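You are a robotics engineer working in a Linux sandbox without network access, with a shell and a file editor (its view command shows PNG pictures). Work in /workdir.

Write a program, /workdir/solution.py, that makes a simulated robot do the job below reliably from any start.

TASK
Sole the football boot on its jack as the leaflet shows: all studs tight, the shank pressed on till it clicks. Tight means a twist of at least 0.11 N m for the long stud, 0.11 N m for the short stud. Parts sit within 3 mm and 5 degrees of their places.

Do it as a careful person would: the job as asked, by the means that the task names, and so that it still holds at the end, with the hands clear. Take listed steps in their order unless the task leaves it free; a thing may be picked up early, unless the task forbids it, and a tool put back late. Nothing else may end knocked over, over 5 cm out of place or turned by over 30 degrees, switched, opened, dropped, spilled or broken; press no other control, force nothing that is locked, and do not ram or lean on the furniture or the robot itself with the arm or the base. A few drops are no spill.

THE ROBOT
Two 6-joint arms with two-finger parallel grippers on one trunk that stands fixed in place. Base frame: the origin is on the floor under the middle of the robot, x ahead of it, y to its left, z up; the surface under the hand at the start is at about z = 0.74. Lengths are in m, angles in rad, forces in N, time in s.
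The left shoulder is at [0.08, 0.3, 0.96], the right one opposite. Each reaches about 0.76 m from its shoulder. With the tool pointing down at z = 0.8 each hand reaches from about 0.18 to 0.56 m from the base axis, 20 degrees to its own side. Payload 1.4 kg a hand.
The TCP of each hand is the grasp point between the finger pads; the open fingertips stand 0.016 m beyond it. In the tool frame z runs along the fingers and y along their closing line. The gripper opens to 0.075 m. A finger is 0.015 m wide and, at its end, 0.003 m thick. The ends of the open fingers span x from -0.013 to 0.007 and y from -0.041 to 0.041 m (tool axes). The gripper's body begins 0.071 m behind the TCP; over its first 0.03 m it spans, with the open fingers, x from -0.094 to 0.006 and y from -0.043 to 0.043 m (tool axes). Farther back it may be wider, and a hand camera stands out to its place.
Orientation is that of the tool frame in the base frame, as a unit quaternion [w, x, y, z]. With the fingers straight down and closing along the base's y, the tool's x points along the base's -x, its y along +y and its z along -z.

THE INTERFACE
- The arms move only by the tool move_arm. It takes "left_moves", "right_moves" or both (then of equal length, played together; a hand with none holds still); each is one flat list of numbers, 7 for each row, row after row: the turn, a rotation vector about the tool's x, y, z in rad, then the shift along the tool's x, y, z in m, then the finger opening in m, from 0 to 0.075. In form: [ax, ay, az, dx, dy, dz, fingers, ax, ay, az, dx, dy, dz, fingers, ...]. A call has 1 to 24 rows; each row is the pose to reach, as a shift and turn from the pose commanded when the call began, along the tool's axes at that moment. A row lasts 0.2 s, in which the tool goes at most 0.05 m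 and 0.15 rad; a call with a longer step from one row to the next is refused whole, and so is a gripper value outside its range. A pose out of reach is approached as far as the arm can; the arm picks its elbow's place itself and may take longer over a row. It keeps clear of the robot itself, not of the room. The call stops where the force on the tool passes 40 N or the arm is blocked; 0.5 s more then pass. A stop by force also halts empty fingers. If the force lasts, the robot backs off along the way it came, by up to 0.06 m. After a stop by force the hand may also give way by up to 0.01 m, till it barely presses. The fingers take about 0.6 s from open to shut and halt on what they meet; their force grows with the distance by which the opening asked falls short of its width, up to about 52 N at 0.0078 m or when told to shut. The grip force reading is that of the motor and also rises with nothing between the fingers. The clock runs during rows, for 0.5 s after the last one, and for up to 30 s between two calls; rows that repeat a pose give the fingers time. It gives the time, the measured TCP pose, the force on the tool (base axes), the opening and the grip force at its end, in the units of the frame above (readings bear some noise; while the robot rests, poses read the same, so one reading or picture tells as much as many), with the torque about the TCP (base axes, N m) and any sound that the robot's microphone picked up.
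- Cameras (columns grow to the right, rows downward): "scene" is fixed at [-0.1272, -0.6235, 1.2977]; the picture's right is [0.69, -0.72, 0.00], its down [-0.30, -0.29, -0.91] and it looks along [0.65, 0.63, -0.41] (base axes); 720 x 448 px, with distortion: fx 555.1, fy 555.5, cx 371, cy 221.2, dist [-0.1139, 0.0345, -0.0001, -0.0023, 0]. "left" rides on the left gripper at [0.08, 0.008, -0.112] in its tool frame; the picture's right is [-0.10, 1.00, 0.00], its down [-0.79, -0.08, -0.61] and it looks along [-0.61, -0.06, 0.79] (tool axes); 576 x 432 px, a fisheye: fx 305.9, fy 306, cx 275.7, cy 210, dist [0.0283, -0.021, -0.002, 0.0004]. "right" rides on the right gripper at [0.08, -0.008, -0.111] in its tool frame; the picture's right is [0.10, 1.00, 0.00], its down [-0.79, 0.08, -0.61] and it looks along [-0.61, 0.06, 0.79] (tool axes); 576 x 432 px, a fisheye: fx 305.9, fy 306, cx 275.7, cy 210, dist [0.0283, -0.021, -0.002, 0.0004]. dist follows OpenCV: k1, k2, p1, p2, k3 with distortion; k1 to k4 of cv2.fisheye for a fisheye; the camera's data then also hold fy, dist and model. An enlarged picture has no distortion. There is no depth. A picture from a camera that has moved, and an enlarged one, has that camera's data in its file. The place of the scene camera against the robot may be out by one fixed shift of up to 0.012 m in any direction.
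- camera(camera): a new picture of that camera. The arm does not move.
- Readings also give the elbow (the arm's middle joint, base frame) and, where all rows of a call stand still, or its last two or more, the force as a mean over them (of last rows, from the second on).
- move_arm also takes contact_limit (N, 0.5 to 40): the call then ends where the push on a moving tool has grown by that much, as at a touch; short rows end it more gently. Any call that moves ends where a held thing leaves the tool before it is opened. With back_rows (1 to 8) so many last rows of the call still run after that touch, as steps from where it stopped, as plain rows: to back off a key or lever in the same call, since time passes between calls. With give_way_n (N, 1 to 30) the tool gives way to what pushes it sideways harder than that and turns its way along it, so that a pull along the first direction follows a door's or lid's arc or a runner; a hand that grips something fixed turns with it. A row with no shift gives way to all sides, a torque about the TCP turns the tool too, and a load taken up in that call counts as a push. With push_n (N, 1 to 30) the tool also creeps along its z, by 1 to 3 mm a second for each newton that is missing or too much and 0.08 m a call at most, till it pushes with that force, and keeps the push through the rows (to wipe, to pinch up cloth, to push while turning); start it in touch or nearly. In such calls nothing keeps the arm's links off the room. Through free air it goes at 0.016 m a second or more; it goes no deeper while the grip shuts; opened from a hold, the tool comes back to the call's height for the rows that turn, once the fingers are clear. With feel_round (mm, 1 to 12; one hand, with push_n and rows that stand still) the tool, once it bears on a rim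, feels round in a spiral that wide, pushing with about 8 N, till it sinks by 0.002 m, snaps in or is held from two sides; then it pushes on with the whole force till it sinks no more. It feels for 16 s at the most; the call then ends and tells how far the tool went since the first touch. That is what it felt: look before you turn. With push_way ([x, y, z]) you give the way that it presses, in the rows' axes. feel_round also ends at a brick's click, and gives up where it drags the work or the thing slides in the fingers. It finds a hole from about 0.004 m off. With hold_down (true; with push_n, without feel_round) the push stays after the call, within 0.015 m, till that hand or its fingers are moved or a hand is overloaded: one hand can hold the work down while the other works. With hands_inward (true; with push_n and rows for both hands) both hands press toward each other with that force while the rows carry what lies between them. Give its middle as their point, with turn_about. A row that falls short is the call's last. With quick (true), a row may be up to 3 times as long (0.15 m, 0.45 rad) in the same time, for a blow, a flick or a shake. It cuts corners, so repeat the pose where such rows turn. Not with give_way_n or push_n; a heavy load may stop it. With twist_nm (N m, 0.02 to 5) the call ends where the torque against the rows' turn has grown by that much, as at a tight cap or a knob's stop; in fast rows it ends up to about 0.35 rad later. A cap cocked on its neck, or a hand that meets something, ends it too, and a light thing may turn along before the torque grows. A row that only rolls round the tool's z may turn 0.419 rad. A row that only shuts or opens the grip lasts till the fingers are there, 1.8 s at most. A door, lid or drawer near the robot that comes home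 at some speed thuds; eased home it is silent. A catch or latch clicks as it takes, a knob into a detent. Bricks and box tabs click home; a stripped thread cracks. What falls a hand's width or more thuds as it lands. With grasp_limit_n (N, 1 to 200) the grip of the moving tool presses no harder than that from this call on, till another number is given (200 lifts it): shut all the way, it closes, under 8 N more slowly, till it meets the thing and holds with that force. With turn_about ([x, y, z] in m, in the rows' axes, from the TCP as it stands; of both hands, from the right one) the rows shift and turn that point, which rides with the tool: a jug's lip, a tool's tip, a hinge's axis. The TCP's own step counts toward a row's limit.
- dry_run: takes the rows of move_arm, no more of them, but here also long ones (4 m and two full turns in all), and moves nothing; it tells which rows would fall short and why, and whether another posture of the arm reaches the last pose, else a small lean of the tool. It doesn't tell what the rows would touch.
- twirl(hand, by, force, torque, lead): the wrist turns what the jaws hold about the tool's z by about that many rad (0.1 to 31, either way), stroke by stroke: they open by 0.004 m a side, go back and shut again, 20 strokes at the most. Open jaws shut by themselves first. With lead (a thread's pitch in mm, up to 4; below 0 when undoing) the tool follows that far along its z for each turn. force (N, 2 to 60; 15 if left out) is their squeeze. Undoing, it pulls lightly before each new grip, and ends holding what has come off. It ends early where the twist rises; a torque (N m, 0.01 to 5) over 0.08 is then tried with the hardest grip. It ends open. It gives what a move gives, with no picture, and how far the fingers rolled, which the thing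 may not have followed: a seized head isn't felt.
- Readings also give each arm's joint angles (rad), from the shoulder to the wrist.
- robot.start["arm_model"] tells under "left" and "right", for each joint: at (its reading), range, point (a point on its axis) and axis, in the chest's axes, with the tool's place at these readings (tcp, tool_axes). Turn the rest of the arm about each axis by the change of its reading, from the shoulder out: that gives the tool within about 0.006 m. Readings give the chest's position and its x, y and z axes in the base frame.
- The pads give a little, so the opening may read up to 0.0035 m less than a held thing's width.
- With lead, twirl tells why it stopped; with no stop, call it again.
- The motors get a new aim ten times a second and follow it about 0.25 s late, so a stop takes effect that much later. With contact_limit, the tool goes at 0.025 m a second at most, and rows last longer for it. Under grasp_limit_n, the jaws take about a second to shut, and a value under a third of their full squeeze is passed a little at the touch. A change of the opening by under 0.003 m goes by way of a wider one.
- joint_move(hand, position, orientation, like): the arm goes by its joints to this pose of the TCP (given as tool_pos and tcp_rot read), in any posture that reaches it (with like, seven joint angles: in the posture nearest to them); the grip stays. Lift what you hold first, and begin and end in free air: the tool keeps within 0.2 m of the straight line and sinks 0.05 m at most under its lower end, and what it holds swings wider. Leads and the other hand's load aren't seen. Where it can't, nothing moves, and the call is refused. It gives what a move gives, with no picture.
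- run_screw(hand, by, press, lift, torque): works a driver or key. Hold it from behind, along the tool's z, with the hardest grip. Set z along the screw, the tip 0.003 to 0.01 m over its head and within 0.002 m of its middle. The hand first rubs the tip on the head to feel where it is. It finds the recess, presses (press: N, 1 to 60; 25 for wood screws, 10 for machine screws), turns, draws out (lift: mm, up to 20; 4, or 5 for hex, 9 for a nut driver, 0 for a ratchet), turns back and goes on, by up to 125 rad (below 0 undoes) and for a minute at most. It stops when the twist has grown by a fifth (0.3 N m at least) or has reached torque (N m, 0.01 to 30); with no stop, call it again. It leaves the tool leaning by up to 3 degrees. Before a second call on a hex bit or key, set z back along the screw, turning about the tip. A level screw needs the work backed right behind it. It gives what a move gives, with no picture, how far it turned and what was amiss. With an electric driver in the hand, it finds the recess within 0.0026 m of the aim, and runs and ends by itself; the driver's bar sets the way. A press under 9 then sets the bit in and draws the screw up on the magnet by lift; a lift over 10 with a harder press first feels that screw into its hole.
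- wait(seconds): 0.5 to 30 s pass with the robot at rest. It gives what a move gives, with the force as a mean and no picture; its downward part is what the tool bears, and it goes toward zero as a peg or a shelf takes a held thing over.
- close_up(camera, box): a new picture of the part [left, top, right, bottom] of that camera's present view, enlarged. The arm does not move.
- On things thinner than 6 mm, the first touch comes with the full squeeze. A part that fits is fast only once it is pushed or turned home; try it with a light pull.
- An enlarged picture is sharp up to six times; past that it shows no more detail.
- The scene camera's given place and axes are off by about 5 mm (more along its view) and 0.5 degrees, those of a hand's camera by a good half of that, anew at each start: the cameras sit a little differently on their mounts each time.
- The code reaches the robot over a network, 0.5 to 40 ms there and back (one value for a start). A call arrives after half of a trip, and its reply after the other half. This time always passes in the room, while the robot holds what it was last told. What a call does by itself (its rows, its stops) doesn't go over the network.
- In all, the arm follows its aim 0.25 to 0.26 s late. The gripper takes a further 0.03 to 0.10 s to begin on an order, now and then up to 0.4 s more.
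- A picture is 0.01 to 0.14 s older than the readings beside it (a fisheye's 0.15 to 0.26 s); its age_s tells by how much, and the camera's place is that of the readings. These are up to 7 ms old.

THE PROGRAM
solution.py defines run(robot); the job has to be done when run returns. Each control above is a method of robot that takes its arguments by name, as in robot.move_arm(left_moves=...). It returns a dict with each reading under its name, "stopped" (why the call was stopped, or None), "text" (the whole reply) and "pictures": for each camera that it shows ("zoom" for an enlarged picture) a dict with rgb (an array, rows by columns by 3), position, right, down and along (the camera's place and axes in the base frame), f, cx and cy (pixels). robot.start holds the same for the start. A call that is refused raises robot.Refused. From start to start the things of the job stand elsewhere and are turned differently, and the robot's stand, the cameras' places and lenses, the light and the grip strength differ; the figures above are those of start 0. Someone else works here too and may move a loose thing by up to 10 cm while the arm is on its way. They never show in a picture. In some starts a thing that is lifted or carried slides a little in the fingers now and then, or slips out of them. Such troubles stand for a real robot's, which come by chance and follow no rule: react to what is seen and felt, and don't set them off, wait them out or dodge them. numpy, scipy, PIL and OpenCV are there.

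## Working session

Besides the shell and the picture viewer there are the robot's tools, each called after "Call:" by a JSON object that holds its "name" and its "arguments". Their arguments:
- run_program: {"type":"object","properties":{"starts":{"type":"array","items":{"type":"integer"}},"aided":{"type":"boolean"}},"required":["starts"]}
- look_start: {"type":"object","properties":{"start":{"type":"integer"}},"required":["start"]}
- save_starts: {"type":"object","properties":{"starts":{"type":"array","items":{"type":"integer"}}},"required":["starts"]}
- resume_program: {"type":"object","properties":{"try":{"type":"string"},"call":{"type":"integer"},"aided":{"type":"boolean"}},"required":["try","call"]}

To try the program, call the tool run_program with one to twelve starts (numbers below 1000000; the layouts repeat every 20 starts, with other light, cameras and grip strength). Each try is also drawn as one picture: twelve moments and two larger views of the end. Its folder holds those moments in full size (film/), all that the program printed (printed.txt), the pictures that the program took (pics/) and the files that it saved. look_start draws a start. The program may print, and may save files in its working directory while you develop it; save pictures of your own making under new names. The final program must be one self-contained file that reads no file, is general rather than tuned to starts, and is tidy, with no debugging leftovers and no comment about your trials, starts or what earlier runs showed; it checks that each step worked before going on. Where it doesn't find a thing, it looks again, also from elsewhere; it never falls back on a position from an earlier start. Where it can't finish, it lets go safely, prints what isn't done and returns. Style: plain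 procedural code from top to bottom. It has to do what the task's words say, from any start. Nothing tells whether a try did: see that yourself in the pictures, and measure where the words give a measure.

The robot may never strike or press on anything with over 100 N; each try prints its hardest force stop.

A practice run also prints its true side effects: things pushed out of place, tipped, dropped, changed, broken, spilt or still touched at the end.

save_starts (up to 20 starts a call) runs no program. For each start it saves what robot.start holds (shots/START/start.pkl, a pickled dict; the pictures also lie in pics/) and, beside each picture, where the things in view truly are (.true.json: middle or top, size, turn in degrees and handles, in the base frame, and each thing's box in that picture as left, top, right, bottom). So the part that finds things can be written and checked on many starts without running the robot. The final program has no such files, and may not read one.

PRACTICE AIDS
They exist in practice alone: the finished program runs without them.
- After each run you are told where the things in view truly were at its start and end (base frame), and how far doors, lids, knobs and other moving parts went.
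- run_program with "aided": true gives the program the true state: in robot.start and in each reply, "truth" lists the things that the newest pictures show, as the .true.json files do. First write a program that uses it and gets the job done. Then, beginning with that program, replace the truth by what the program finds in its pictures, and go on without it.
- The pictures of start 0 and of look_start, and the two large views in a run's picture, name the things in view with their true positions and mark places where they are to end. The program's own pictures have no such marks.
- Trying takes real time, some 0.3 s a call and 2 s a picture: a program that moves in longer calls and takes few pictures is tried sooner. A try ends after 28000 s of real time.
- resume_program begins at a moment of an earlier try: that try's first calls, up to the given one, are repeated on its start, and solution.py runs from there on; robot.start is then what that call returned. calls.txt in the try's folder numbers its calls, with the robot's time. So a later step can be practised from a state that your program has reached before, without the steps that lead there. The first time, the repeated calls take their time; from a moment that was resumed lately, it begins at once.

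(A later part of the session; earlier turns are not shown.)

```bash
cd /workdir; sed -n '/checkpoint shankL/,$p' runs/027_start2/printed.txt | cut -c1-260; ls runs/027_start2 | head -40
```

```text
== checkpoint shankL call 552 t 1186.3 real 2150
l t=1189.5 err [-1.5 -0.9 -0. ] lag [  0  13 -24  17  10   4] F [-2.8, 1.4, -1.4] T [-0.02, -0.03, 0.0] w 0.0688 56.4 stops so far: 1, the hardest at 40 N
  shank [ 5.8 -6.7 40.6] yaw -2.1 tilt [-0.4 -0.7] 0.93 0.97 in hand [ 0.3  0.4 -0.6] [ 1.03 -0.36 -0.66]
   miss [  7.    4.3 -30.9   7.4  15.4  36.1]
l t=1192.2 err [ 0.1  3.  -5.4] lag [ 6 -9 -4  0  1  0] F [2.9, -1.3, 0.7] T [0.03, 0.02, -0.03] w 0.0688 57.0 stops so far: 1, the hardest at 40 N
  shank [-5.5  2.3  8.3] yaw 0.9 tilt [0.8 0.9] 0.73 0.99 in hand [-0.  0.  0.] [ 0.03 -0.04 -0.08]
   miss [ -2.6  -5.2   1.9 -12.3 -15.7 -16.4]
l t=1195.1 err [ 0.   2.2 -5.3] lag [  4 -11   1  -4   1  -1] F [2.9, -0.4, 0.7] T [0.01, 0.01, 0.03] w 0.0688 57.1 stops so far: 1, the hardest at 40 N
  shank [ 0.7 -0.3 14.1] yaw -0.1 tilt [0.1 0.1] 0.75 0.99 in hand [ 0. -0.  0.] [-0.05  0.   -0.02]
   miss [ 0.   0.7 -4.1 -0.9 -1.3  0.5]
l t=1197.9 err [ 0.7  2.2 -4.8] lag [  5 -16  12 -11   2   2] F [2.7, -1.6, -0.5] T [0.01, 0.05, -0.03] w 0.0688 56.6 stops so far: 1, the hardest at 40 N
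  shank [ 0.1  0.3 10.6] yaw 0.0 tilt [0.2 0.1] 0.75 1.0 in hand [ 0. -0.  0.] [-0.01  0.09  0.18]
   miss [-0.8  0.3 -0.7 -3.3 -2.2 -0.9]
l t=1200.7 err [ 0.5  2.7 -5.7] lag [  5 -11   0  -1   0   1] F [2.3, -1.4, -0.6] T [0.03, 0.02, -0.01] w 0.0688 56.5 stops so far: 1, the hardest at 40 N
  shank [-0.6 -0.5  9.4] yaw 0.1 tilt [ 0.1 -0.1] 0.75 0.99 in hand [ 0.  0. -0.] [0.01 0.01 0.  ]
   miss [ 0.1 -0.5  1.  -0.8  2.2 -2.8]
== checkpoint pegs call 563 t 1200.7 real 2178
l t=1202.3 err [ 0.3  2.1 -4.5] lag [  4 -11   4  -5   2   0] F [1.1, -0.6, 0.1] T [0.03, 0.02, -0.01] w 0.0688 56.9 stops so far: 1, the hardest at 40 N
  shank [-0.2 -0.3  6.5] yaw 0.2 tilt [ 0.1 -0.2] 0.74 0.99 in hand [ 0.  0. -0.] [-0.01  0.04  0.05]
l t=1203.9 err [ 1.2  1.9 -2.2] lag [  4 -11  12  -9   0   0] F [2.6, -0.2, 1.1] T [0.05, 0.09, 0.01] w 0.0688 56.4 stops so far: 1, the hardest at 40 N
  shank [0.3 0.7 5. ] yaw 0.1 tilt [-0.  -0.5] 0.73 0.99 in hand [-0.1 -0.   0. ] [ 0.   -0.01  0.  ]
l t=1205.5 err [1.7 1.8 1.8] lag [ 4 -2  9 -5 -3 -1] F [1.9, -1.2, 3.1] T [0.1, 0.04, -0.01] w 0.0688 56.9 stops so far: 1, the hardest at 40 N
  shank [0.6 1.3 5. ] yaw 0.4 tilt [-0.1 -0.9] 0.75 1.0 in hand [ 0.1  0.  -0. ] [-0.01  0.12  0.24]
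l t=1207.2 err [2.  1.8 5.5] lag [ 4  4 11 -6 -3  0] F [1.1, -0.4, 2.9] T [0.09, 0.04, 0.0] w 0.0688 57.6 stops so far: 1, the hardest at 40 N
  shank [ 0.7 -1.1  7.4] yaw 0.6 tilt [  0.1 -11.3] 0.73 0.89 in hand [-0.1 -2.7  2.5] [10.    0.09  0.21]
== checkpoint touch call 571 t 1207.2 real 2196
l t=1208.8 err [ 3.4  1.4 14.3] lag [  3  17  20 -11  -6   0] F [0.8, -0.2, 3.3] T [0.01, 0.06, -0.04] w 0.0688 57.0 stops so far: 1, the hardest at 40 N
  shank [0.9 3.1 4.6] yaw 0.2 tilt [-0.4 -2.9] 0.73 0.92 in hand [ 0.   2.  -2.7] [-9.63 -0.18 -0.43]
l t=1210.4 err [ 5.4  1.2 17.7] lag [ 3 22 21 -4 -8  3] F [-0.5, 0.7, 3.9] T [0.19, 0.24, 0.0] w 0.0688 56.5 heard: snap stops so far: 1, the hardest at 40 N
  shank [ 0.5  3.8 -1.8] yaw -0.4 tilt [-0.4 -1.8] 0.79 0.99 in hand [-0.1  0.  -0.1] [-0.72 -0.25 -0.44]
l t=1212.1 err [ 7.3  0.9 27.1] lag [  3  33  35 -13 -11   7] F [-1.0, 0.4, 7.0] T [0.23, 0.25, 0.02] w 0.0688 56.8 stops so far: 1, the hardest at 40 N
  shank [ 0.4  2.1 -0.3] yaw 0.3 tilt [-0.  -7.8] 0.8 0.84 in hand [ 0.  -1.6  1.6] [5.67 0.43 0.68]
l t=1213.7 err [ 9.3  1.2 36.5] lag [  2  52  32  -5 -18  13] F [-1.2, -0.7, 11.2] T [0.33, 0.35, 0.03] w 0.0688 57.5 stops so far: 1, the hardest at 40 N
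  shank [ 0.7  2.7 -1. ] yaw 3.5 tilt [ 2.2 -3.5] 0.78 0.86 in hand [ 0.2  0.4 -0.7] [-4.7   2.4   2.97]
l t=1215.3 err [11.3  1.6 45.4] lag [  3  65  40  -7 -22  16] F [-5.2, 1.7, 11.3] T [0.12, 0.23, -0.05] w 0.0688 57.2 stops so far: 1, the hardest at 40 N
  shank [ 0.7  1.8 -0.5] yaw 6.5 tilt [ 4.1 -3.3] 0.8 0.78 in hand [ 0.1 -0.9  0.8] [0.16 1.8  2.84]
l t=1217.0 err [13.4  1.3 55. ] lag [  2  74  57 -18 -28  20] F [-3.8, 0.9, 15.6] T [0.13, 0.18, -0.01] w 0.0688 57.1 stops so far: 1, the hardest at 40 N
  shank [ 0.8  1.1 -0. ] yaw 8.4 tilt [ 5.4 -2.7] 0.81 0.76 in hand [ 0.  -0.8  0.5] [-0.32  1.22  1.86]
l t=1218.6 err [16.4  1.9 64. ] lag [  4  79  79 -30 -30  24] F [-4.6, 0.8, 19.0] T [0.21, 0.21, 0.04] w 0.0688 57.0 stops so far: 1, the hardest at 40 N
  shank [0.9 0.8 0.2] yaw 9.1 tilt [ 5.6 -2.8] 0.8 0.77 in hand [ 0.  -0.4  0.3] [0.07 0.31 0.72]
l t=1220.2 err [18.9  1.4 73.3] lag [  3  88  96 -39 -34  28] F [-6.6, 3.1, 19.3] T [0.35, 0.28, -0.03] w 0.0688 57.1 stops so far: 1, the hardest at 40 N
  shank [ 0.8  1.1 -0.1] yaw 8.5 tilt [ 5.  -1.9] 0.81 0.83 in hand [-0.   0.3 -0.3] [-1.19 -0.38 -0.62]
l t=1221.9 err [21.6  1.1 82.8] lag [  3  99 108 -43 -40  31] F [-6.9, 2.4, 22.9] T [0.35, 0.34, 0.03] w 0.0688 56.8 stops so far: 1, the hardest at 40 N
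  shank [ 0.8  1.5 -0.4] yaw 7.3 tilt [ 4.1 -0.8] 0.8 0.91 in hand [ 0.1  0.4 -0.3] [-1.4  -0.69 -1.18]
l t=1223.5 err [0.4 1.7 5.5] lag [  1   7   8 -11  -6   1] F [0.2, -0.7, 2.2] T [0.1, -0.02, 0.03] w 0.0688 57.0 stops so far: 1, the hardest at 40 N
l t=1224.6 err [1.7 1.2 5.6] lag [ 2 10  1  3 -5  2] F [1.1, -0.6, 2.4] T [0.1, 0.02, 0.03] w 0.075 0.0 stops so far: 1, the hardest at 40 N
l t=1226.0 err [-0.1  1.1 -1.3] lag [  1   7 -19  16  -1   2] F [-4.5, 1.3, -2.3] T [0.02, -0.06, 0.0] w 0.075 0.2 stops so far: 1, the hardest at 40 N
  shank [ 0.1  3.2 -2.1] yaw 0.0 tilt [-0.1  1.3] 0.92 0.99 in hand [0.1 4.6 5.4] [-0.5  -0.06  0.3 ]
l t=1229.6 err [ 3.1  0.7 -1.2] lag [  1 -13   7   5  -1  -5] F [1.0, 0.3, -0.2] T [0.05, -0.01, 0.01] w 0.075 0.1 stops so far: 1, the hardest at 40 N
r t=1231.8 err [ 2.  -0.8  2.2] lag [ 0 -3 10 -1 -5 -7] F [1.3, -0.2, 2.0] T [-0.02, 0.03, 0.0] w 0.0751 0.1 stops so far: 1, the hardest at 40 N
real time 2267
calls.txt
cp_home0.pkl
cp_home1.pkl
cp_home2.pkl
cp_home3.pkl
cp_home4.pkl
cp_home5.pkl
cp_in0.pkl
cp_in1.pkl
cp_in2.pkl
cp_in3.pkl
cp_in4.pkl
cp_in5.pkl
cp_pegs.pkl
cp_plateheld.pkl
cp_plateon.pkl
cp_seen.pkl
cp_shankL.pkl
cp_shankR.pkl
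cp_touch.pkl
film
film.png
log.pkl
pics
printed.txt
solution.py
```

```bash
cd /workdir; sed -n '193,222p' runs/027_start2/printed.txt | cut -c1-220; echo; sed -n '174,200p' runs/027_start3/printed.txt | cut -c1-200; echo; sed -n '245,275p' runs/027_start4/printed.txt | cut -c1-200; sed -n '535,548p' runs/027_start2/calls.txt | cut -c1-200
```

```text
== checkpoint home5 call 514 t 1125.5 real 2055
 locate shank_outline [ 609.1 -206.8  737.7] yaw 93.9 tilt [ 1.2 -0.3] 0.88 1.0 0.0013872988355941177
 shank [ 609.1 -206.8  737.7] yaw 93.9 tilt [ 1.2 -0.3] grip 0.23 -90 0 35
   miss [ -0.7  -3.6 -39.9  31.9  26.9  26.8]
   miss [ 1.  -0.4 -9.6  8.1 -5.7 14.9]
   miss [ 1.  -0.5 -0.4 -1.6 -7.8 -2. ]
  on closing [ 1.2 -1.4  1. ] [-0.53 -0.04 -0.14] 0.0685
== checkpoint shankR call 525 t 1140.7 real 2083
 spot [380. 120. 748.] yaw -90.0 tilt [0. 0.] 0.48
 locate shank_outline [383.4 104.2 744.1] yaw 94.7 tilt [0.7 2.1] 0.9 0.92 0.002215566485294022
 shank [383.4 104.2 744.1] yaw 94.7 tilt [0.7 2.1] grip 0.24 -90 0 30
   miss [  0.3   7.4 -42.8 -12.9  19.8 -11.7]
   miss [  0.9   4.2 -11.    2.7   4.8  13. ]
   miss [ -0.7   1.  -11.9  -8.3  -0.1 -16.4]
   miss [ -0.6   2.5  -8.  -15.5  10.1  12.4]
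l t=1171.2 err [ 3.9 -2.  15. ] lag [-10  42  13 -42 -26  -6] F [-0.5, 0.1, 1.7] T [0.07, 0.01, 0.01] w 0.0749 0.1 stops so far: 1, the hardest at 40 N stopped in row 8 (left hand): the force on the tool passed its limit
l t=1172.4 err [-1.3  1.5 -3.5] lag [ 2 -8 -4  5  1  1] F [0.0, -0.4, -1.2] T [-0.01, -0.06, 0.03] w 0.075 0.0 stops so far: 1, the hardest at 40 N
l t=1174.7 err [-0.9  0.6 -4.6] lag [ 3 -8 -9 11  4 -5] F [0.2, -0.6, -0.3] T [0.03, -0.05, 0.02] w 0.075 0.0 stops so far: 1, the hardest at 40 N
 locate shank_outline [376.8 110.9 744.4] yaw 81.1 tilt [0.7 1. ] 0.88 0.98 0.0015612423877783158
 shank [376.8 110.9 744.4] yaw 81.1 tilt [0.7 1. ] grip 0.24 -90 0 30
l t=1177.5 err [ 1.3 -1.2  3.3] lag [  4   7   8 -10  11   2] F [0.5, -0.5, 0.4] T [-0.02, 0.02, -0.02] w 0.075 0.0 stops so far: 1, the hardest at 40 N
   miss [ -1.8   5.1 -40.1 -12.2  21.4 -12.6]
l t=1180.1 err [ 0.8 -0.2  1.3] lag [ 5  3  3 -5 11  5] F [0.1, 0.4, 0.2] T [-0.03, 0.02, -0.05] w 0.075 0.2 stops so far: 1, the hardest at 40 N
   miss [ 0.6  0.5 -9.3 -6.5 -7.9 -3.1]
l t=1182.9 err [ 1.4 -0.5  2.3] lag [  5   5   7 -11  10   3] F [0.4, 0.5, 2.9] T [0.1, 0.03, -0.02] w 0.075 0.1 stops so far: 1, the hardest at 40 N
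   miss [-0.3  0.9 -0.9 -3.8 -9.4 -4.4]
l t=1184.7 err [ 1.9 -0.4  2.3] lag [ 3  4  7 -9  3 -1] F [-0.7, 0.4, 1.8] T [-0.01, 0.04, -0.02] w 0.0688 56.8 stops so far: 1, the hardest at 40 N
  on closing [-1.1 -0.2 -0.4] [-0.1   0.66 -1.14] 0.0688
l t=1186.3 err [-1.5  2.1 -4.5] lag [  5 -10  -6   8   5   1] F [-1.3, 1.1, -1.3] T [-0.04, -0.03, 0.02] w 0.0688 56.7 stops so far: 1, the hardest at 40 N
== checkpoint shankL call 552 t 1186.3 real 2150

== checkpoint home5 call 468 t 1082.5 real 1915
 locate shank_outline [ 529.5 -123.1  744.8] yaw 125.2 tilt [1. 1.] 0.9 0.95 0.000987831855821118
 shank [ 529.5 -123.1  744.8] yaw 125.2 tilt [1. 1.] grip 0.17 0 -30 42
   miss [ -3.8  -0.1 -38.3  50.2  10.1  26. ]
   miss [ -3.8   4.1 -14.5   7.7   6.2   9.5]
   miss [  0.5  -0.1 -11.7  -6.    3.5  -3.6]
   miss [ 0.7 -0.4 -0.4  5.5 -5.2  5.9]
== checkpoint shankR call 481 t 1101.3 real 1947
 spot [380. 120. 748.] yaw 0.0 tilt [0. 0.] 0.48
 locate shank_outline [387.3 122.9 740.8] yaw 1.9 tilt [-1.6 -0.4] 0.93 1.0 0.0020979733586684013
 shank [387.3 122.9 740.8] yaw 1.9 tilt [-1.6 -0.4] grip 0.24 -90 0 30
   miss [ -4.7  -5.1 -38.5  43.9  11.    7.5]
   miss [ -1.5   0.3 -13.3   3.   15.5 -13.4]
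   miss [ -0.8  -0.9  -0.1 -12.6  -2.7   3.5]
   miss [-0.6  0.2  0.1 -4.7 -5.3  7.7]
  on closing [0.4 0.1 0.1] [ 0.08  0.36 -0.32] 0.0684
== checkpoint shankL call 498 t 1133.0 real 2000
  shank [ 0.7  4.2 41.6] yaw 0.8 tilt [-1.  -1.6] 0.92 0.97 in hand [ 0.2  0.8 -0.2] [0.77 0.01 0.31]
   miss [ -3.6   2.4 -31.2  16.9  28.4 -15.1]
  shank [ 1.5 -0.3 10.4] yaw 0.1 tilt [0.5 0.7] 0.73 0.99 in hand [-0.   0.1 -0. ] [-0.07 -0.17 -0.25]
   miss [ -0.    1.6   0.1 -10.  -12.5  -5. ]
  shank [-0.3  0.4 11.3] yaw -0.3 tilt [-0.4  0.1] 0.73 0.99 in hand [-0.  0. -0.] [-0.01 -0.06 -0.15]
   miss [-0.6 -0.1 -0.8  7.  -2.4  4. ]
== checkpoint pegs call 505 t 1142.5 real 2027
l t=1144.1 err [ 0.4 -1.  -0.1] lag [ -2 -15  28 -22  -3  -4] F [1.3, -1.6, -0.1] T [0.04, 0.02, 0.02] w 0.0684 58.0
  shank [-0.6  0.1  7.6] yaw -0.0 tilt [-0.2  0.1] 0.74 0.99 in hand [ 0.1 -0.   0. ] [0.   0.18 0.33]
l t=1145.8 err [ 0.4 -0.9  1.5] lag [ -2 -12  28 -24  -3  -4] F [2.0, -1.3, 1.9] T [0.05, 0.01, 0.0] w 0.0684 57.2

== checkpoint home5 call 596 t 1300.3 real 2374
 locate shank_outline [ 609.2 -187.3  740. ] yaw 84.9 tilt [ 1.7 -0.4] 0.86 0.99 0.0015819387929249232
 shank [ 609.2 -187.3  740. ] yaw 84.9 tilt [ 1.7 -0.4] grip 0.24 0 -20 42
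   miss [ -1.2   5.5 -39.4   3.1 -24.4 -12.3]
   miss [ -2.7   4.4 -13.8  -5.8   1.2  -9.2]
   miss [  0.3   0.9 -10.3   3.2  -6.8   9.3]
   miss [ 0.4  0.6 -0.8  0.1  1.3 -6.8]
== checkpoint shankR call 609 t 1318.8 real 2404
 spot [380. 120. 748.] yaw 0.0 tilt [0. 0.] 0.48
 locate shank_outline [381.  102.7 748.9] yaw -179.2 tilt [-2.4 -0.2] 0.89 0.99 0.002276716707714812
 shank [381.  102.7 748.9] yaw -179.2 tilt [-2.4 -0.2] grip 0.24 90 0 30
   miss [ -5.    8.6 -44.2 -32.7  12.1  14.3]
   miss [ -5.9   1.3 -10.7  10.4  13.3 -21.2]
   miss [  1.4   0.8 -12.8  -6.5  -1.6  14.4]
   miss [-0.4 -0.8  0.2 -0.5  0.3 -9.5]
  on closing [-0.4  0.5 -0.1] [0.62 0.05 0.23] 0.0688
== checkpoint shankL call 626 t 1351.1 real 2449
  shank [ 4.5 -3.5 52.2] yaw -1.3 tilt [ 0.5 -0.3] 0.94 1.0 in hand [0.1 2.  0.1] [ 1.13  0.01 -0.12]
   miss [  5.2   2.1 -42.2  -8.4   8.4  22.6]
  shank [ 0.6  1.1 10. ] yaw 0.5 tilt [0.3 1.2] 0.76 1.0 in hand [ 0.1  0.  -0. ] [-0.08  0.01 -0.  ]
   miss [ -1.2   0.7   0.1  -1.8 -19.4  -6.3]
  shank [ 1.1  0.1 10.4] yaw -0.1 tilt [ 0.2 -0.1] 0.76 1.0 in hand [-0. -0.  0.] [-0.04 -0.05 -0.11]
   miss [-0.1  1.6  0.  -2.2  2.3  3.9]
  shank [-1.3  0.8  9.8] yaw 0.2 tilt [0.2 0. ] 0.76 1.0 in hand [ 0.  0. -0.] [ 0.02 -0.02 -0.03]
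   miss [-0.9 -1.2  0.8 -1.9  1.  -3.4]
  shank [ 0.7  0.1 12.2] yaw 0.1 tilt [ 0.1 -0.1] 0.76 1.0 in hand [ 0.  0. -0.] [0.03 0.08 0.15]
   miss [-0.2  0.6 -1.7 -2.3  4.6 -1.6]
  shank [-0.8 -0.3  8.2] yaw 0.1 tilt [-0.   0.5] 0.76 1.0 in hand [-0. -0.  0.] [-0.09 -0.07 -0.14]
   miss [-0.2 -0.9  2.   1.8 -7.7 -0.3]
== checkpoint pegs call 639 t 1369.0 real 2483
l t=1370.6 err [-1.6 -2.7  2.5] lag [ -8  -6  21 -23  -5   5] F [1.4, -1.1, -0.4] T [0.01, 0.04, 0.0] w 0.0688 51.0
535 1163.8 s camera
536 1166.6 s move_arm
537 1166.6 s camera
538 1169.2 s move_arm
539 1169.2 s camera
540 1171.2 s move_arm
541 1172.4 s move_arm
542 1174.7 s move_arm
543 1174.7 s camera
544 1177.5 s move_arm
545 1177.5 s camera
546 1180.1 s move_arm
547 1180.1 s camera
548 1182.9 s move_arm
```

```bash
cd /workdir; cut -c1-200 runs/027_start0/printed.txt | sed -n '20,90p'; cat dev/ls.py dev/pk.py dev/k3.py; cd dev; python ls.py 027_start2 | tail -42
```

```text
 plate on boot [0.1 0.5 7.5] [-0.17  0.24 -0.05] 0.92
   miss [-0.5  0.2  1.3 -4.2 -3.1  0.7]
 plate on boot [1.2 0.4 1.2] [ 0.22 -0.32 -0.16] 0.91
 plate on boot [1.2 0.4 1.2] [ 0.22 -0.32 -0.16] 0.91
   miss [-0.6  1.   8.   5.5  4.   2.9]
 plate on boot [-5.4  3.   7.2] [ 0.57 -0.09  0.46] 0.92
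   miss [-2.5 -5.6  1.6  1.4 10.1 -7.9]
 plate on boot [0.3 0.6 6.6] [-0.2   0.13 -0.04] 0.92
   miss [-0.7  0.3  2.3 -2.3 -3.5  0.6]
 plate on boot [-1.  -0.   7.3] [-0.31  0.1  -0.  ] 0.92
   miss [-0.1 -1.   1.7 -1.6 -5.5 -0.1]
 plate on boot [ 0.2 -1.3  7.2] [-0.19  0.22 -0.04] 0.92
   miss [ 1.2  0.3  1.7 -3.7 -3.5  0.6]
 plate on boot [-0.3 -0.4  8.1] [-0.06  0.13 -0.1 ] 0.92
   miss [ 0.3 -0.3  0.8 -2.3 -1.2  1.8]
 plate on boot [ 1.5 -0.   1.3] [ 0.42 -0.36 -0.21] 0.91
 plate on boot [1.5 0.  1.3] [ 0.43 -0.36 -0.2 ] 0.91
   miss [-0.1  1.3  7.9  6.2  7.5  3.7]
 plate on boot [ 4.1 -1.3  7.4] [ 0.16  0.27 -0.44] 0.92
   miss [ 1.   4.2  1.5 -4.8  2.4  7.7]
 plate on boot [ 0.1 -0.3  7.1] [-0.24  0.04 -0.02] 0.92
   miss [ 0.2  0.1  2.  -0.5 -4.3  0.3]
 plate on boot [1.  0.5 1.1] [ 0.12 -0.32 -0.04] 0.91
 plate on boot [1.  0.5 1.1] [ 0.03 -0.24  0.  ] 0.98
== checkpoint plateon call 60 t 72.5 real 134
 locate holder_outline [ 437.4 -157.6  746.7] yaw 89.1 tilt [2.4 2.1] 0.77 1.0 0.0005410701873096035
 stock [('red', [0.462, -0.208]), ('silver', [0.462, -0.158]), ('silver', [0.463, -0.108]), ('silver', [0.412, -0.207]), ('red', [0.412, -0.157]), ('silver', [0.413, -0.107])]
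 locate shank_outline [ 595.4 -112.9  731.8] yaw 124.0 tilt [3.7 3.3] 0.85 0.98 0.0014902688006266178
 shank [ 595.4 -112.9  731.8] yaw 124.0 tilt [3.7 3.3] grip 0.02 -90 0 48
   miss [  4.8   3.3 -40.5  -3.6 -12.5  -6.1]
   miss [  0.8   3.6  -9.6  17.4 -24.9   7.5]
   miss [ -1.    3.3 -12.6   4.1   3.3  11.1]
   miss [ -7.8   0.7 -13.7   3.   17.6   0.8]
   miss [ -8.2   0.5 -15.9  -5.6  35.9   3.8]
   miss [ -8.4  -0.1 -13.6   3.5  24.8   6. ]
   miss [ -8.6  -0.5 -14.2   2.5  30.    3.4]
   miss [ -8.7  -1.2 -13.   -1.6  20.4  -5.4]
 locate shank_outline [ 585.9 -114.8  735.7] yaw 123.8 tilt [3.1 3.1] 0.88 0.97 0.0012587021438070394
 shank [ 585.9 -114.8  735.7] yaw 123.8 tilt [3.1 3.1] grip 0.08 0 -40 48
   miss [  3.2   7.1 -40.2  32.6 -22.5  -3. ]
   miss [ -0.8   0.4 -13.7  10.2 -10.1   7.3]
   miss [  1.9   6.5  -3.3   4.9 -66.3 -83.6]
   miss [  2.7   5.2  -6.1  -0.2 -28.2  31.9]
   miss [ -0.3   0.9  -8.6  18.2 -43.1 -11.2]
   miss [ -0.6  -4.7  -5.4 -57.1  55.9  27.7]
   miss [ -3.4 -10.6  -4.8 -20.5  23.8 -23.6]
   miss [ -3.6 -11.7  -3.6 -37.2  26.4 -21.9]
 locate shank_outline [ 586.  -114.1  735.9] yaw 123.9 tilt [3.6 3.1] 0.87 0.95 0.0013017316215960186
 shank [ 586.  -114.1  735.9] yaw 123.9 tilt [3.6 3.1] grip 0.07 0 -40 48
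   miss [  3.2   6.2 -41.9  27.9 -24.6  -8.1]
   miss [  1.5   2.4 -12.   -3.2 -58.2 -53.8]
   miss [ 0.7 -0.7 -3.6  4.9 -9.2  7.8]
   miss [ -0.2   4.2  -5.4   6.7 -20.1 -19.4]
   miss [  3.2  -7.3  -3.1 -36.1   4.    5.7]
   miss [-2.1 -3.8 -3.9 -2.5 12.5  5.9]
   miss [ -0.    0.2  -4.8   2.7 -18.9 -20.6]
   miss [  1.2   2.3  -4.6 -16.3 -15.3   9.3]
 locate shank_outline [ 586.4 -113.8  735.3] yaw 123.9 tilt [3.4 3.4] 0.87 0.95 0.0013260185550236577
 shank [ 586.4 -113.8  735.3] yaw 123.9 tilt [3.4 3.4] grip 0.07 0 -40 48
   miss [  3.5   6.  -39.   39.2 -27.   -3.7]
   miss [  0.2   2.4 -13.8  -9.1 -49.9 -50.8]
   miss [  0.2   0.6  -4.2   7.8  -7.9 -13. ]
   miss [ 2.1 -3.8 -3.3 -9.6 -0.3  2.2]
   miss [ -2.6   1.9  -4.  -12.2 -15.7 -13.2]
   miss [  3.3   2.1  -5.8   9.2 -36.2  17.1]
   miss [  2.8   0.4  -5.4 -17.8  -3.8   1.9]
   miss [  1.4   1.   -5.3 -17.8 -17.2   3.7]
Traceback (most recent call last):
  File "solution.py", line 1488, in run
    press_test(get_shank())
               ~~~~~~~~~^^
from L import *
LOG=load(sys.argv[1])
for i,p in enumerate(LOG):
    c=p['camera']; r=p['read']
    print(i,c,'zoom' if p.get('model')!='fisheye' else 'fish','t=%.1f'%r['time_s'],'w',r['left_gripper_width'],r['right_gripper_width'],np.round(p['tool'][:3,3]*1000) if 'tool' in p else '')
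from L import *
L=load(sys.argv[1]); idx=eval('np.r_[%s]'%sys.argv[2]); cols=int(sys.argv[3]) if len(sys.argv)>3 else 3; sc=float(sys.argv[4]) if len(sys.argv)>4 else .8
ims=[]
for i in idx:
    im=L[i]['rgb'][:,:,::-1]
    if im.shape[:2]!=(432,576): im=cv2.resize(im,None,fx=432/im.shape[0],fy=432/im.shape[0],interpolation=cv2.INTER_AREA)
    ims.append(im)
mont(ims,'/workdir/dev/m1.png',cols,sc,labels=['%d %s %.1f'%(i,L[i]['camera'],L[i]['read']['time_s']) for i in idx])
from L import *
import json,time
for s in range(20):
    offline(s); th=[t for c in('left','right','scene') for t in json.load(open(f'/workdir/shots/{s}/pics/000_{c}.true.json'))['things']]
    S['boot']={h:shift(.538,.087,.908)@spin(-90) for h in HANDS}
    t=[t for t in th if t['name']=='shank'][0]; H=[t for t in th if t['name']=='stud holder'][0]
    if s==0: print(t,H)
    yaw=lambda t:t['yaw']
    W=shift(*t['centre'][:2],SHANK_LEVEL)@spin(yaw(t)); S['holder']=shift(*H['centre'][:2],.754)@spin(yaw(H))
    t0=time.time(); b=best_shank_grip('right',W); t1=time.time()
    G=inv(shank_grip(b[1],b[3]))
    def score(W):
        free = np.linalg.norm(np.maximum(np.abs(apply(inv(S["holder"]), W[:3, 3])[:2]) - [0.075, 0.05], 0))
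        return min(ease_at("right", W @ inv(G)), best_shank_grip("left", W)[0] * 2, 5 * (free - 0.06))
    spots = [shift(0.38, y, SHANK_LEVEL) @ spin(yaw - b[1]) for y in (0.06, 0.12, 0.18) for yaw in range(0, 76, 15)]
    P=max(spots,key=score)
    print(s,ypr(W),np.round(b,2),'%.2f'%(t1-t0),'|',ypr(P),round(score(P),2),np.round(best_shank_grip('left',P),2),'%.2f'%(time.time()-t1))
155 right zoom t=1003.0 w 0.075 0.016 [506.  -2. 930.]
156 right fish t=1008.3 w 0.075 0.0379 [503.  -7. 927.]
157 right fish t=1011.3 w 0.075 0.0379 [498.  -2. 926.]
158 right fish t=1014.3 w 0.075 0.0379 [509. -10. 928.]
159 right fish t=1044.5 w 0.075 0.0379 [508. -11. 931.]
160 right fish t=1076.7 w 0.075 0.0376 [511. -11. 931.]
161 right fish t=1108.4 w 0.075 0.0373 [513. -12. 932.]
162 right fish t=1128.0 w 0.075 0.0749 [ 518. -164.  895.]
163 right fish t=1131.9 w 0.075 0.0749 [ 605. -205.  796.]
164 right fish t=1134.6 w 0.075 0.0749 [ 604. -210.  767.]
165 right fish t=1137.3 w 0.075 0.0749 [ 605. -211.  757.]
166 right fish t=1139.1 w 0.075 0.0685 [ 605. -210.  756.]
167 left fish t=1156.7 w 0.075 0.0751 [329. 146. 893.]
168 left fish t=1161.2 w 0.075 0.0751 [377. 102. 800.]
169 left fish t=1163.8 w 0.075 0.0751 [377. 108. 769.]
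170 left fish t=1166.6 w 0.075 0.0751 [378. 112. 770.]
171 left fish t=1169.2 w 0.075 0.0751 [380. 111. 767.]
172 left fish t=1174.7 w 0.075 0.0751 [335. 133. 882.]
173 left fish t=1177.5 w 0.075 0.0751 [372. 111. 798.]
174 left fish t=1180.1 w 0.075 0.0751 [370. 117. 768.]
175 left fish t=1182.9 w 0.075 0.0751 [371. 117. 760.]
176 left fish t=1184.7 w 0.0688 0.0751 [371. 117. 760.]
177 left fish t=1189.5 w 0.0688 0.0751 [535. 110. 972.]
178 left zoom t=1189.5 w 0.0688 0.0751 [535. 110. 972.]
179 left zoom t=1192.2 w 0.0688 0.0751 [544. 118. 940.]
180 left zoom t=1195.1 w 0.0688 0.0751 [541. 113. 946.]
181 left zoom t=1197.9 w 0.0688 0.0751 [541. 113. 942.]
182 left zoom t=1200.7 w 0.0688 0.0751 [541. 114. 941.]
183 left zoom t=1202.3 w 0.0688 0.0751 [541. 114. 938.]
184 left zoom t=1203.9 w 0.0688 0.0751 [541. 113. 937.]
185 left zoom t=1205.5 w 0.0688 0.0751 [542. 113. 936.]
186 left zoom t=1207.2 w 0.0688 0.0751 [542. 113. 936.]
187 left zoom t=1208.8 w 0.0688 0.0751 [544. 113. 935.]
188 left zoom t=1210.4 w 0.0688 0.0751 [544. 113. 929.]
189 left zoom t=1212.1 w 0.0688 0.0751 [544. 113. 928.]
190 left zoom t=1213.7 w 0.0688 0.0751 [544. 114. 927.]
191 left zoom t=1215.3 w 0.0688 0.0751 [544. 113. 926.]
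192 left zoom t=1217.0 w 0.0688 0.0751 [545. 113. 926.]
193 left zoom t=1218.6 w 0.0688 0.0751 [545. 114. 925.]
194 left zoom t=1220.2 w 0.0688 0.0751 [545. 113. 924.]
195 left zoom t=1221.9 w 0.0688 0.0751 [544. 113. 924.]
196 left zoom t=1226.0 w 0.075 0.0751 [545. 113. 952.]
```

```bash
cd /workdir/dev; python pk.py 027_start2 167:173 3 0.9; cp m1.png m2.png; python ls.py 027_start0 | tail -38 | head -22; python k3.py
```

```text
29 right zoom t=72.5 w 0.0749 0.075 [ 461.   17. 1015.]
30 right fish t=78.6 w 0.0749 0.075 [ 390. -168.  895.]
31 right fish t=80.8 w 0.0749 0.075 [ 516. -165.  892.]
32 right fish t=85.2 w 0.0749 0.075 [ 588. -119.  786.]
33 right fish t=87.8 w 0.0749 0.075 [ 592. -117.  756.]
34 right fish t=90.6 w 0.0749 0.075 [ 595. -116.  758.]
35 right fish t=93.2 w 0.0749 0.075 [ 601. -113.  759.]
36 right fish t=95.7 w 0.0749 0.075 [ 601. -113.  760.]
37 right fish t=98.3 w 0.0749 0.075 [ 601. -113.  758.]
38 right fish t=100.8 w 0.0749 0.075 [ 601. -112.  758.]
39 right fish t=103.4 w 0.0749 0.075 [ 600. -112.  757.]
40 right fish t=106.7 w 0.0749 0.075 [ 547. -132.  882.]
41 right fish t=111.7 w 0.0749 0.075 [ 586. -124.  788.]
42 right fish t=114.3 w 0.0749 0.075 [ 591. -117.  762.]
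43 right fish t=116.8 w 0.0749 0.075 [ 590. -116.  750.]
44 right fish t=119.6 w 0.0749 0.075 [ 592. -109.  750.]
45 right fish t=122.3 w 0.0749 0.075 [ 595. -102.  751.]
46 right fish t=125.1 w 0.0749 0.075 [ 594. -101.  750.]
47 right fish t=127.9 w 0.0749 0.075 [ 595. -101.  750.]
48 right fish t=130.7 w 0.0749 0.075 [ 596. -104.  749.]
49 right fish t=134.9 w 0.0749 0.075 [ 534. -135.  878.]
50 right fish t=139.9 w 0.0749 0.075 [ 586. -124.  789.]
{'name': 'shank', 'centre': [0.595, -0.109, 0.744], 'size': [0.07, 0.022, 0.008], 'yaw': -58.0, 'tilt': 0, 'foot_top_z': [0.74, 0.748], 'box': [35, 254, 53, 277]} {'name': 'stud holder', 'centre': [0.439, -0.149, 0.747], 'size': [0.15, 0.1, 0.014], 'yaw': -93.0, 'tilt': 0, 'foot_top_z': [0.74, 0.754], 'box': [-52, 152, 29, 225]}
0 [ 595. -109.  748.] yaw -58.0 tilt [0. 0.] [  0.12 180.   -40.    48.  ] 1.32 | [380. 120. 748.] yaw -180.0 tilt [0. 0.] 0.48 [ 0.24 90.    0.   30.  ] 1.46
1 [630. -87. 748.] yaw -96.0 tilt [0. 0.] [  0.23 180.   -20.    48.  ] 1.39 | [380.  60. 748.] yaw -180.0 tilt [0. 0.] 0.48 [ 0.24 90.    0.   30.  ] 1.46
2 [ 608. -208.  748.] yaw -82.0 tilt [0. 0.] [ 0.23 90.    0.   35.  ] 0.85 | [380.  60. 748.] yaw -90.0 tilt [0. 0.] 0.48 [ 0.24 90.    0.   30.  ] 0.62
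3 [ 525. -128.  748.] yaw -51.0 tilt [0. 0.] [ 0.22 90.    0.   48.  ] 0.73 | [380. 120. 748.] yaw -90.0 tilt [0. 0.] 0.48 [ 0.24 90.    0.   30.  ] 0.94
4 [ 604. -187.  748.] yaw -96.0 tilt [0. 0.] [  0.29 180.   -10.    42.  ] 0.97 | [380.  60. 748.] yaw -180.0 tilt [0. 0.] 0.48 [ 0.24 90.    0.   30.  ] 1.21
5 [ 589. -135.  748.] yaw -62.0 tilt [0. 0.] [ 0.23 90.    0.   35.  ] 0.98 | [380.  60. 748.] yaw -90.0 tilt [0. 0.] 0.48 [ 0.24 90.    0.   30.  ] 0.99
6 [ 601. -221.  748.] yaw -83.0 tilt [0. 0.] [ 0.23 90.    0.   35.  ] 1.00 | [380.  60. 748.] yaw -90.0 tilt [0. 0.] 0.48 [ 0.24 90.    0.   30.  ] 0.99
7 [ 599. -195.  748.] yaw -96.0 tilt [0. 0.] [  0.29 180.   -10.    42.  ] 0.95 | [380.  60. 748.] yaw -180.0 tilt [0. 0.] 0.48 [ 0.24 90.    0.   30.  ] 1.16
8 [ 605. -177.  748.] yaw -88.0 tilt [0. 0.] [  0.24 180.   -20.    42.  ] 0.98 | [380.  60. 748.] yaw -180.0 tilt [0. 0.] 0.48 [ 0.24 90.    0.   30.  ] 1.14
9 [ 573. -165.  748.] yaw -91.0 tilt [0. 0.] [  0.3 180.  -10.   35. ] 0.88 | [380.  60. 748.] yaw -180.0 tilt [0. 0.] 0.48 [ 0.24 90.    0.   30.  ] 1.15
10 [ 606. -135.  748.] yaw -91.0 tilt [0. 0.] [  0.24 180.   -20.    42.  ] 1.04 | [380.  60. 748.] yaw -180.0 tilt [0. 0.] 0.48 [ 0.24 90.    0.   30.  ] 1.81
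11 [ 583. -165.  748.] yaw -59.0 tilt [0. 0.] [ 0.23 90.    0.   35.  ] 2.12 | [380.  60. 748.] yaw -90.0 tilt [0. 0.] 0.48 [ 0.24 90.    0.   30.  ] 2.09
12 [ 567. -170.  748.] yaw -83.0 tilt [0. 0.] [  0.27 180.   -10.    48.  ] 1.72 | [380. 180. 748.] yaw -165.0 tilt [0. 0.] 0.48 [ 0.24 90.    0.   30.  ] 1.14
13 [ 634. -217.  748.] yaw -96.0 tilt [0. 0.] [  0.24 180.   -20.    48.  ] 1.38 | [380.  60. 748.] yaw -180.0 tilt [0. 0.] 0.48 [ 0.24 90.    0.   30.  ] 2.28
14 [ 493. -143.  748.] yaw -83.0 tilt [0. 0.] [  0.34 180.     0.    35.  ] 0.80 | [380. 180. 748.] yaw -150.0 tilt [0. 0.] 0.48 [ 0.24 90.    0.   30.  ] 0.86
15 [ 581. -221.  748.] yaw -85.0 tilt [0. 0.] [  0.25 180.   -20.    35.  ] 0.90 | [380.  60. 748.] yaw -180.0 tilt [0. 0.] 0.48 [ 0.24 90.    0.   30.  ] 1.27
16 [ 624. -147.  748.] yaw -63.0 tilt [0. 0.] [ 0.23 90.    0.   35.  ] 0.81 | [380.  60. 748.] yaw -90.0 tilt [0. 0.] 0.48 [ 0.24 90.    0.   30.  ] 0.69
17 [ 497. -176.  748.] yaw -69.0 tilt [0. 0.] [ 0.3  0.  10.  35. ] 0.87 | [380. 180. 748.] yaw 30.0 tilt [0. 0.] 0.48 [  0.24 -90.     0.    30.  ] 1.17
18 [ 660. -106.  748.] yaw -102.0 tilt [0. 0.] [  0.19 180.   -30.    48.  ] 1.74 | [380.  60. 748.] yaw -180.0 tilt [0. 0.] 0.48 [ 0.24 90.    0.   30.  ] 2.64
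19 [ 536. -175.  748.] yaw -82.0 tilt [0. 0.] [  0.3 180.  -10.   35. ] 1.65 | [380. 180. 748.] yaw -150.0 tilt [0. 0.] 0.47 [ 0.24 90.    0.   30.  ] 2.21
```

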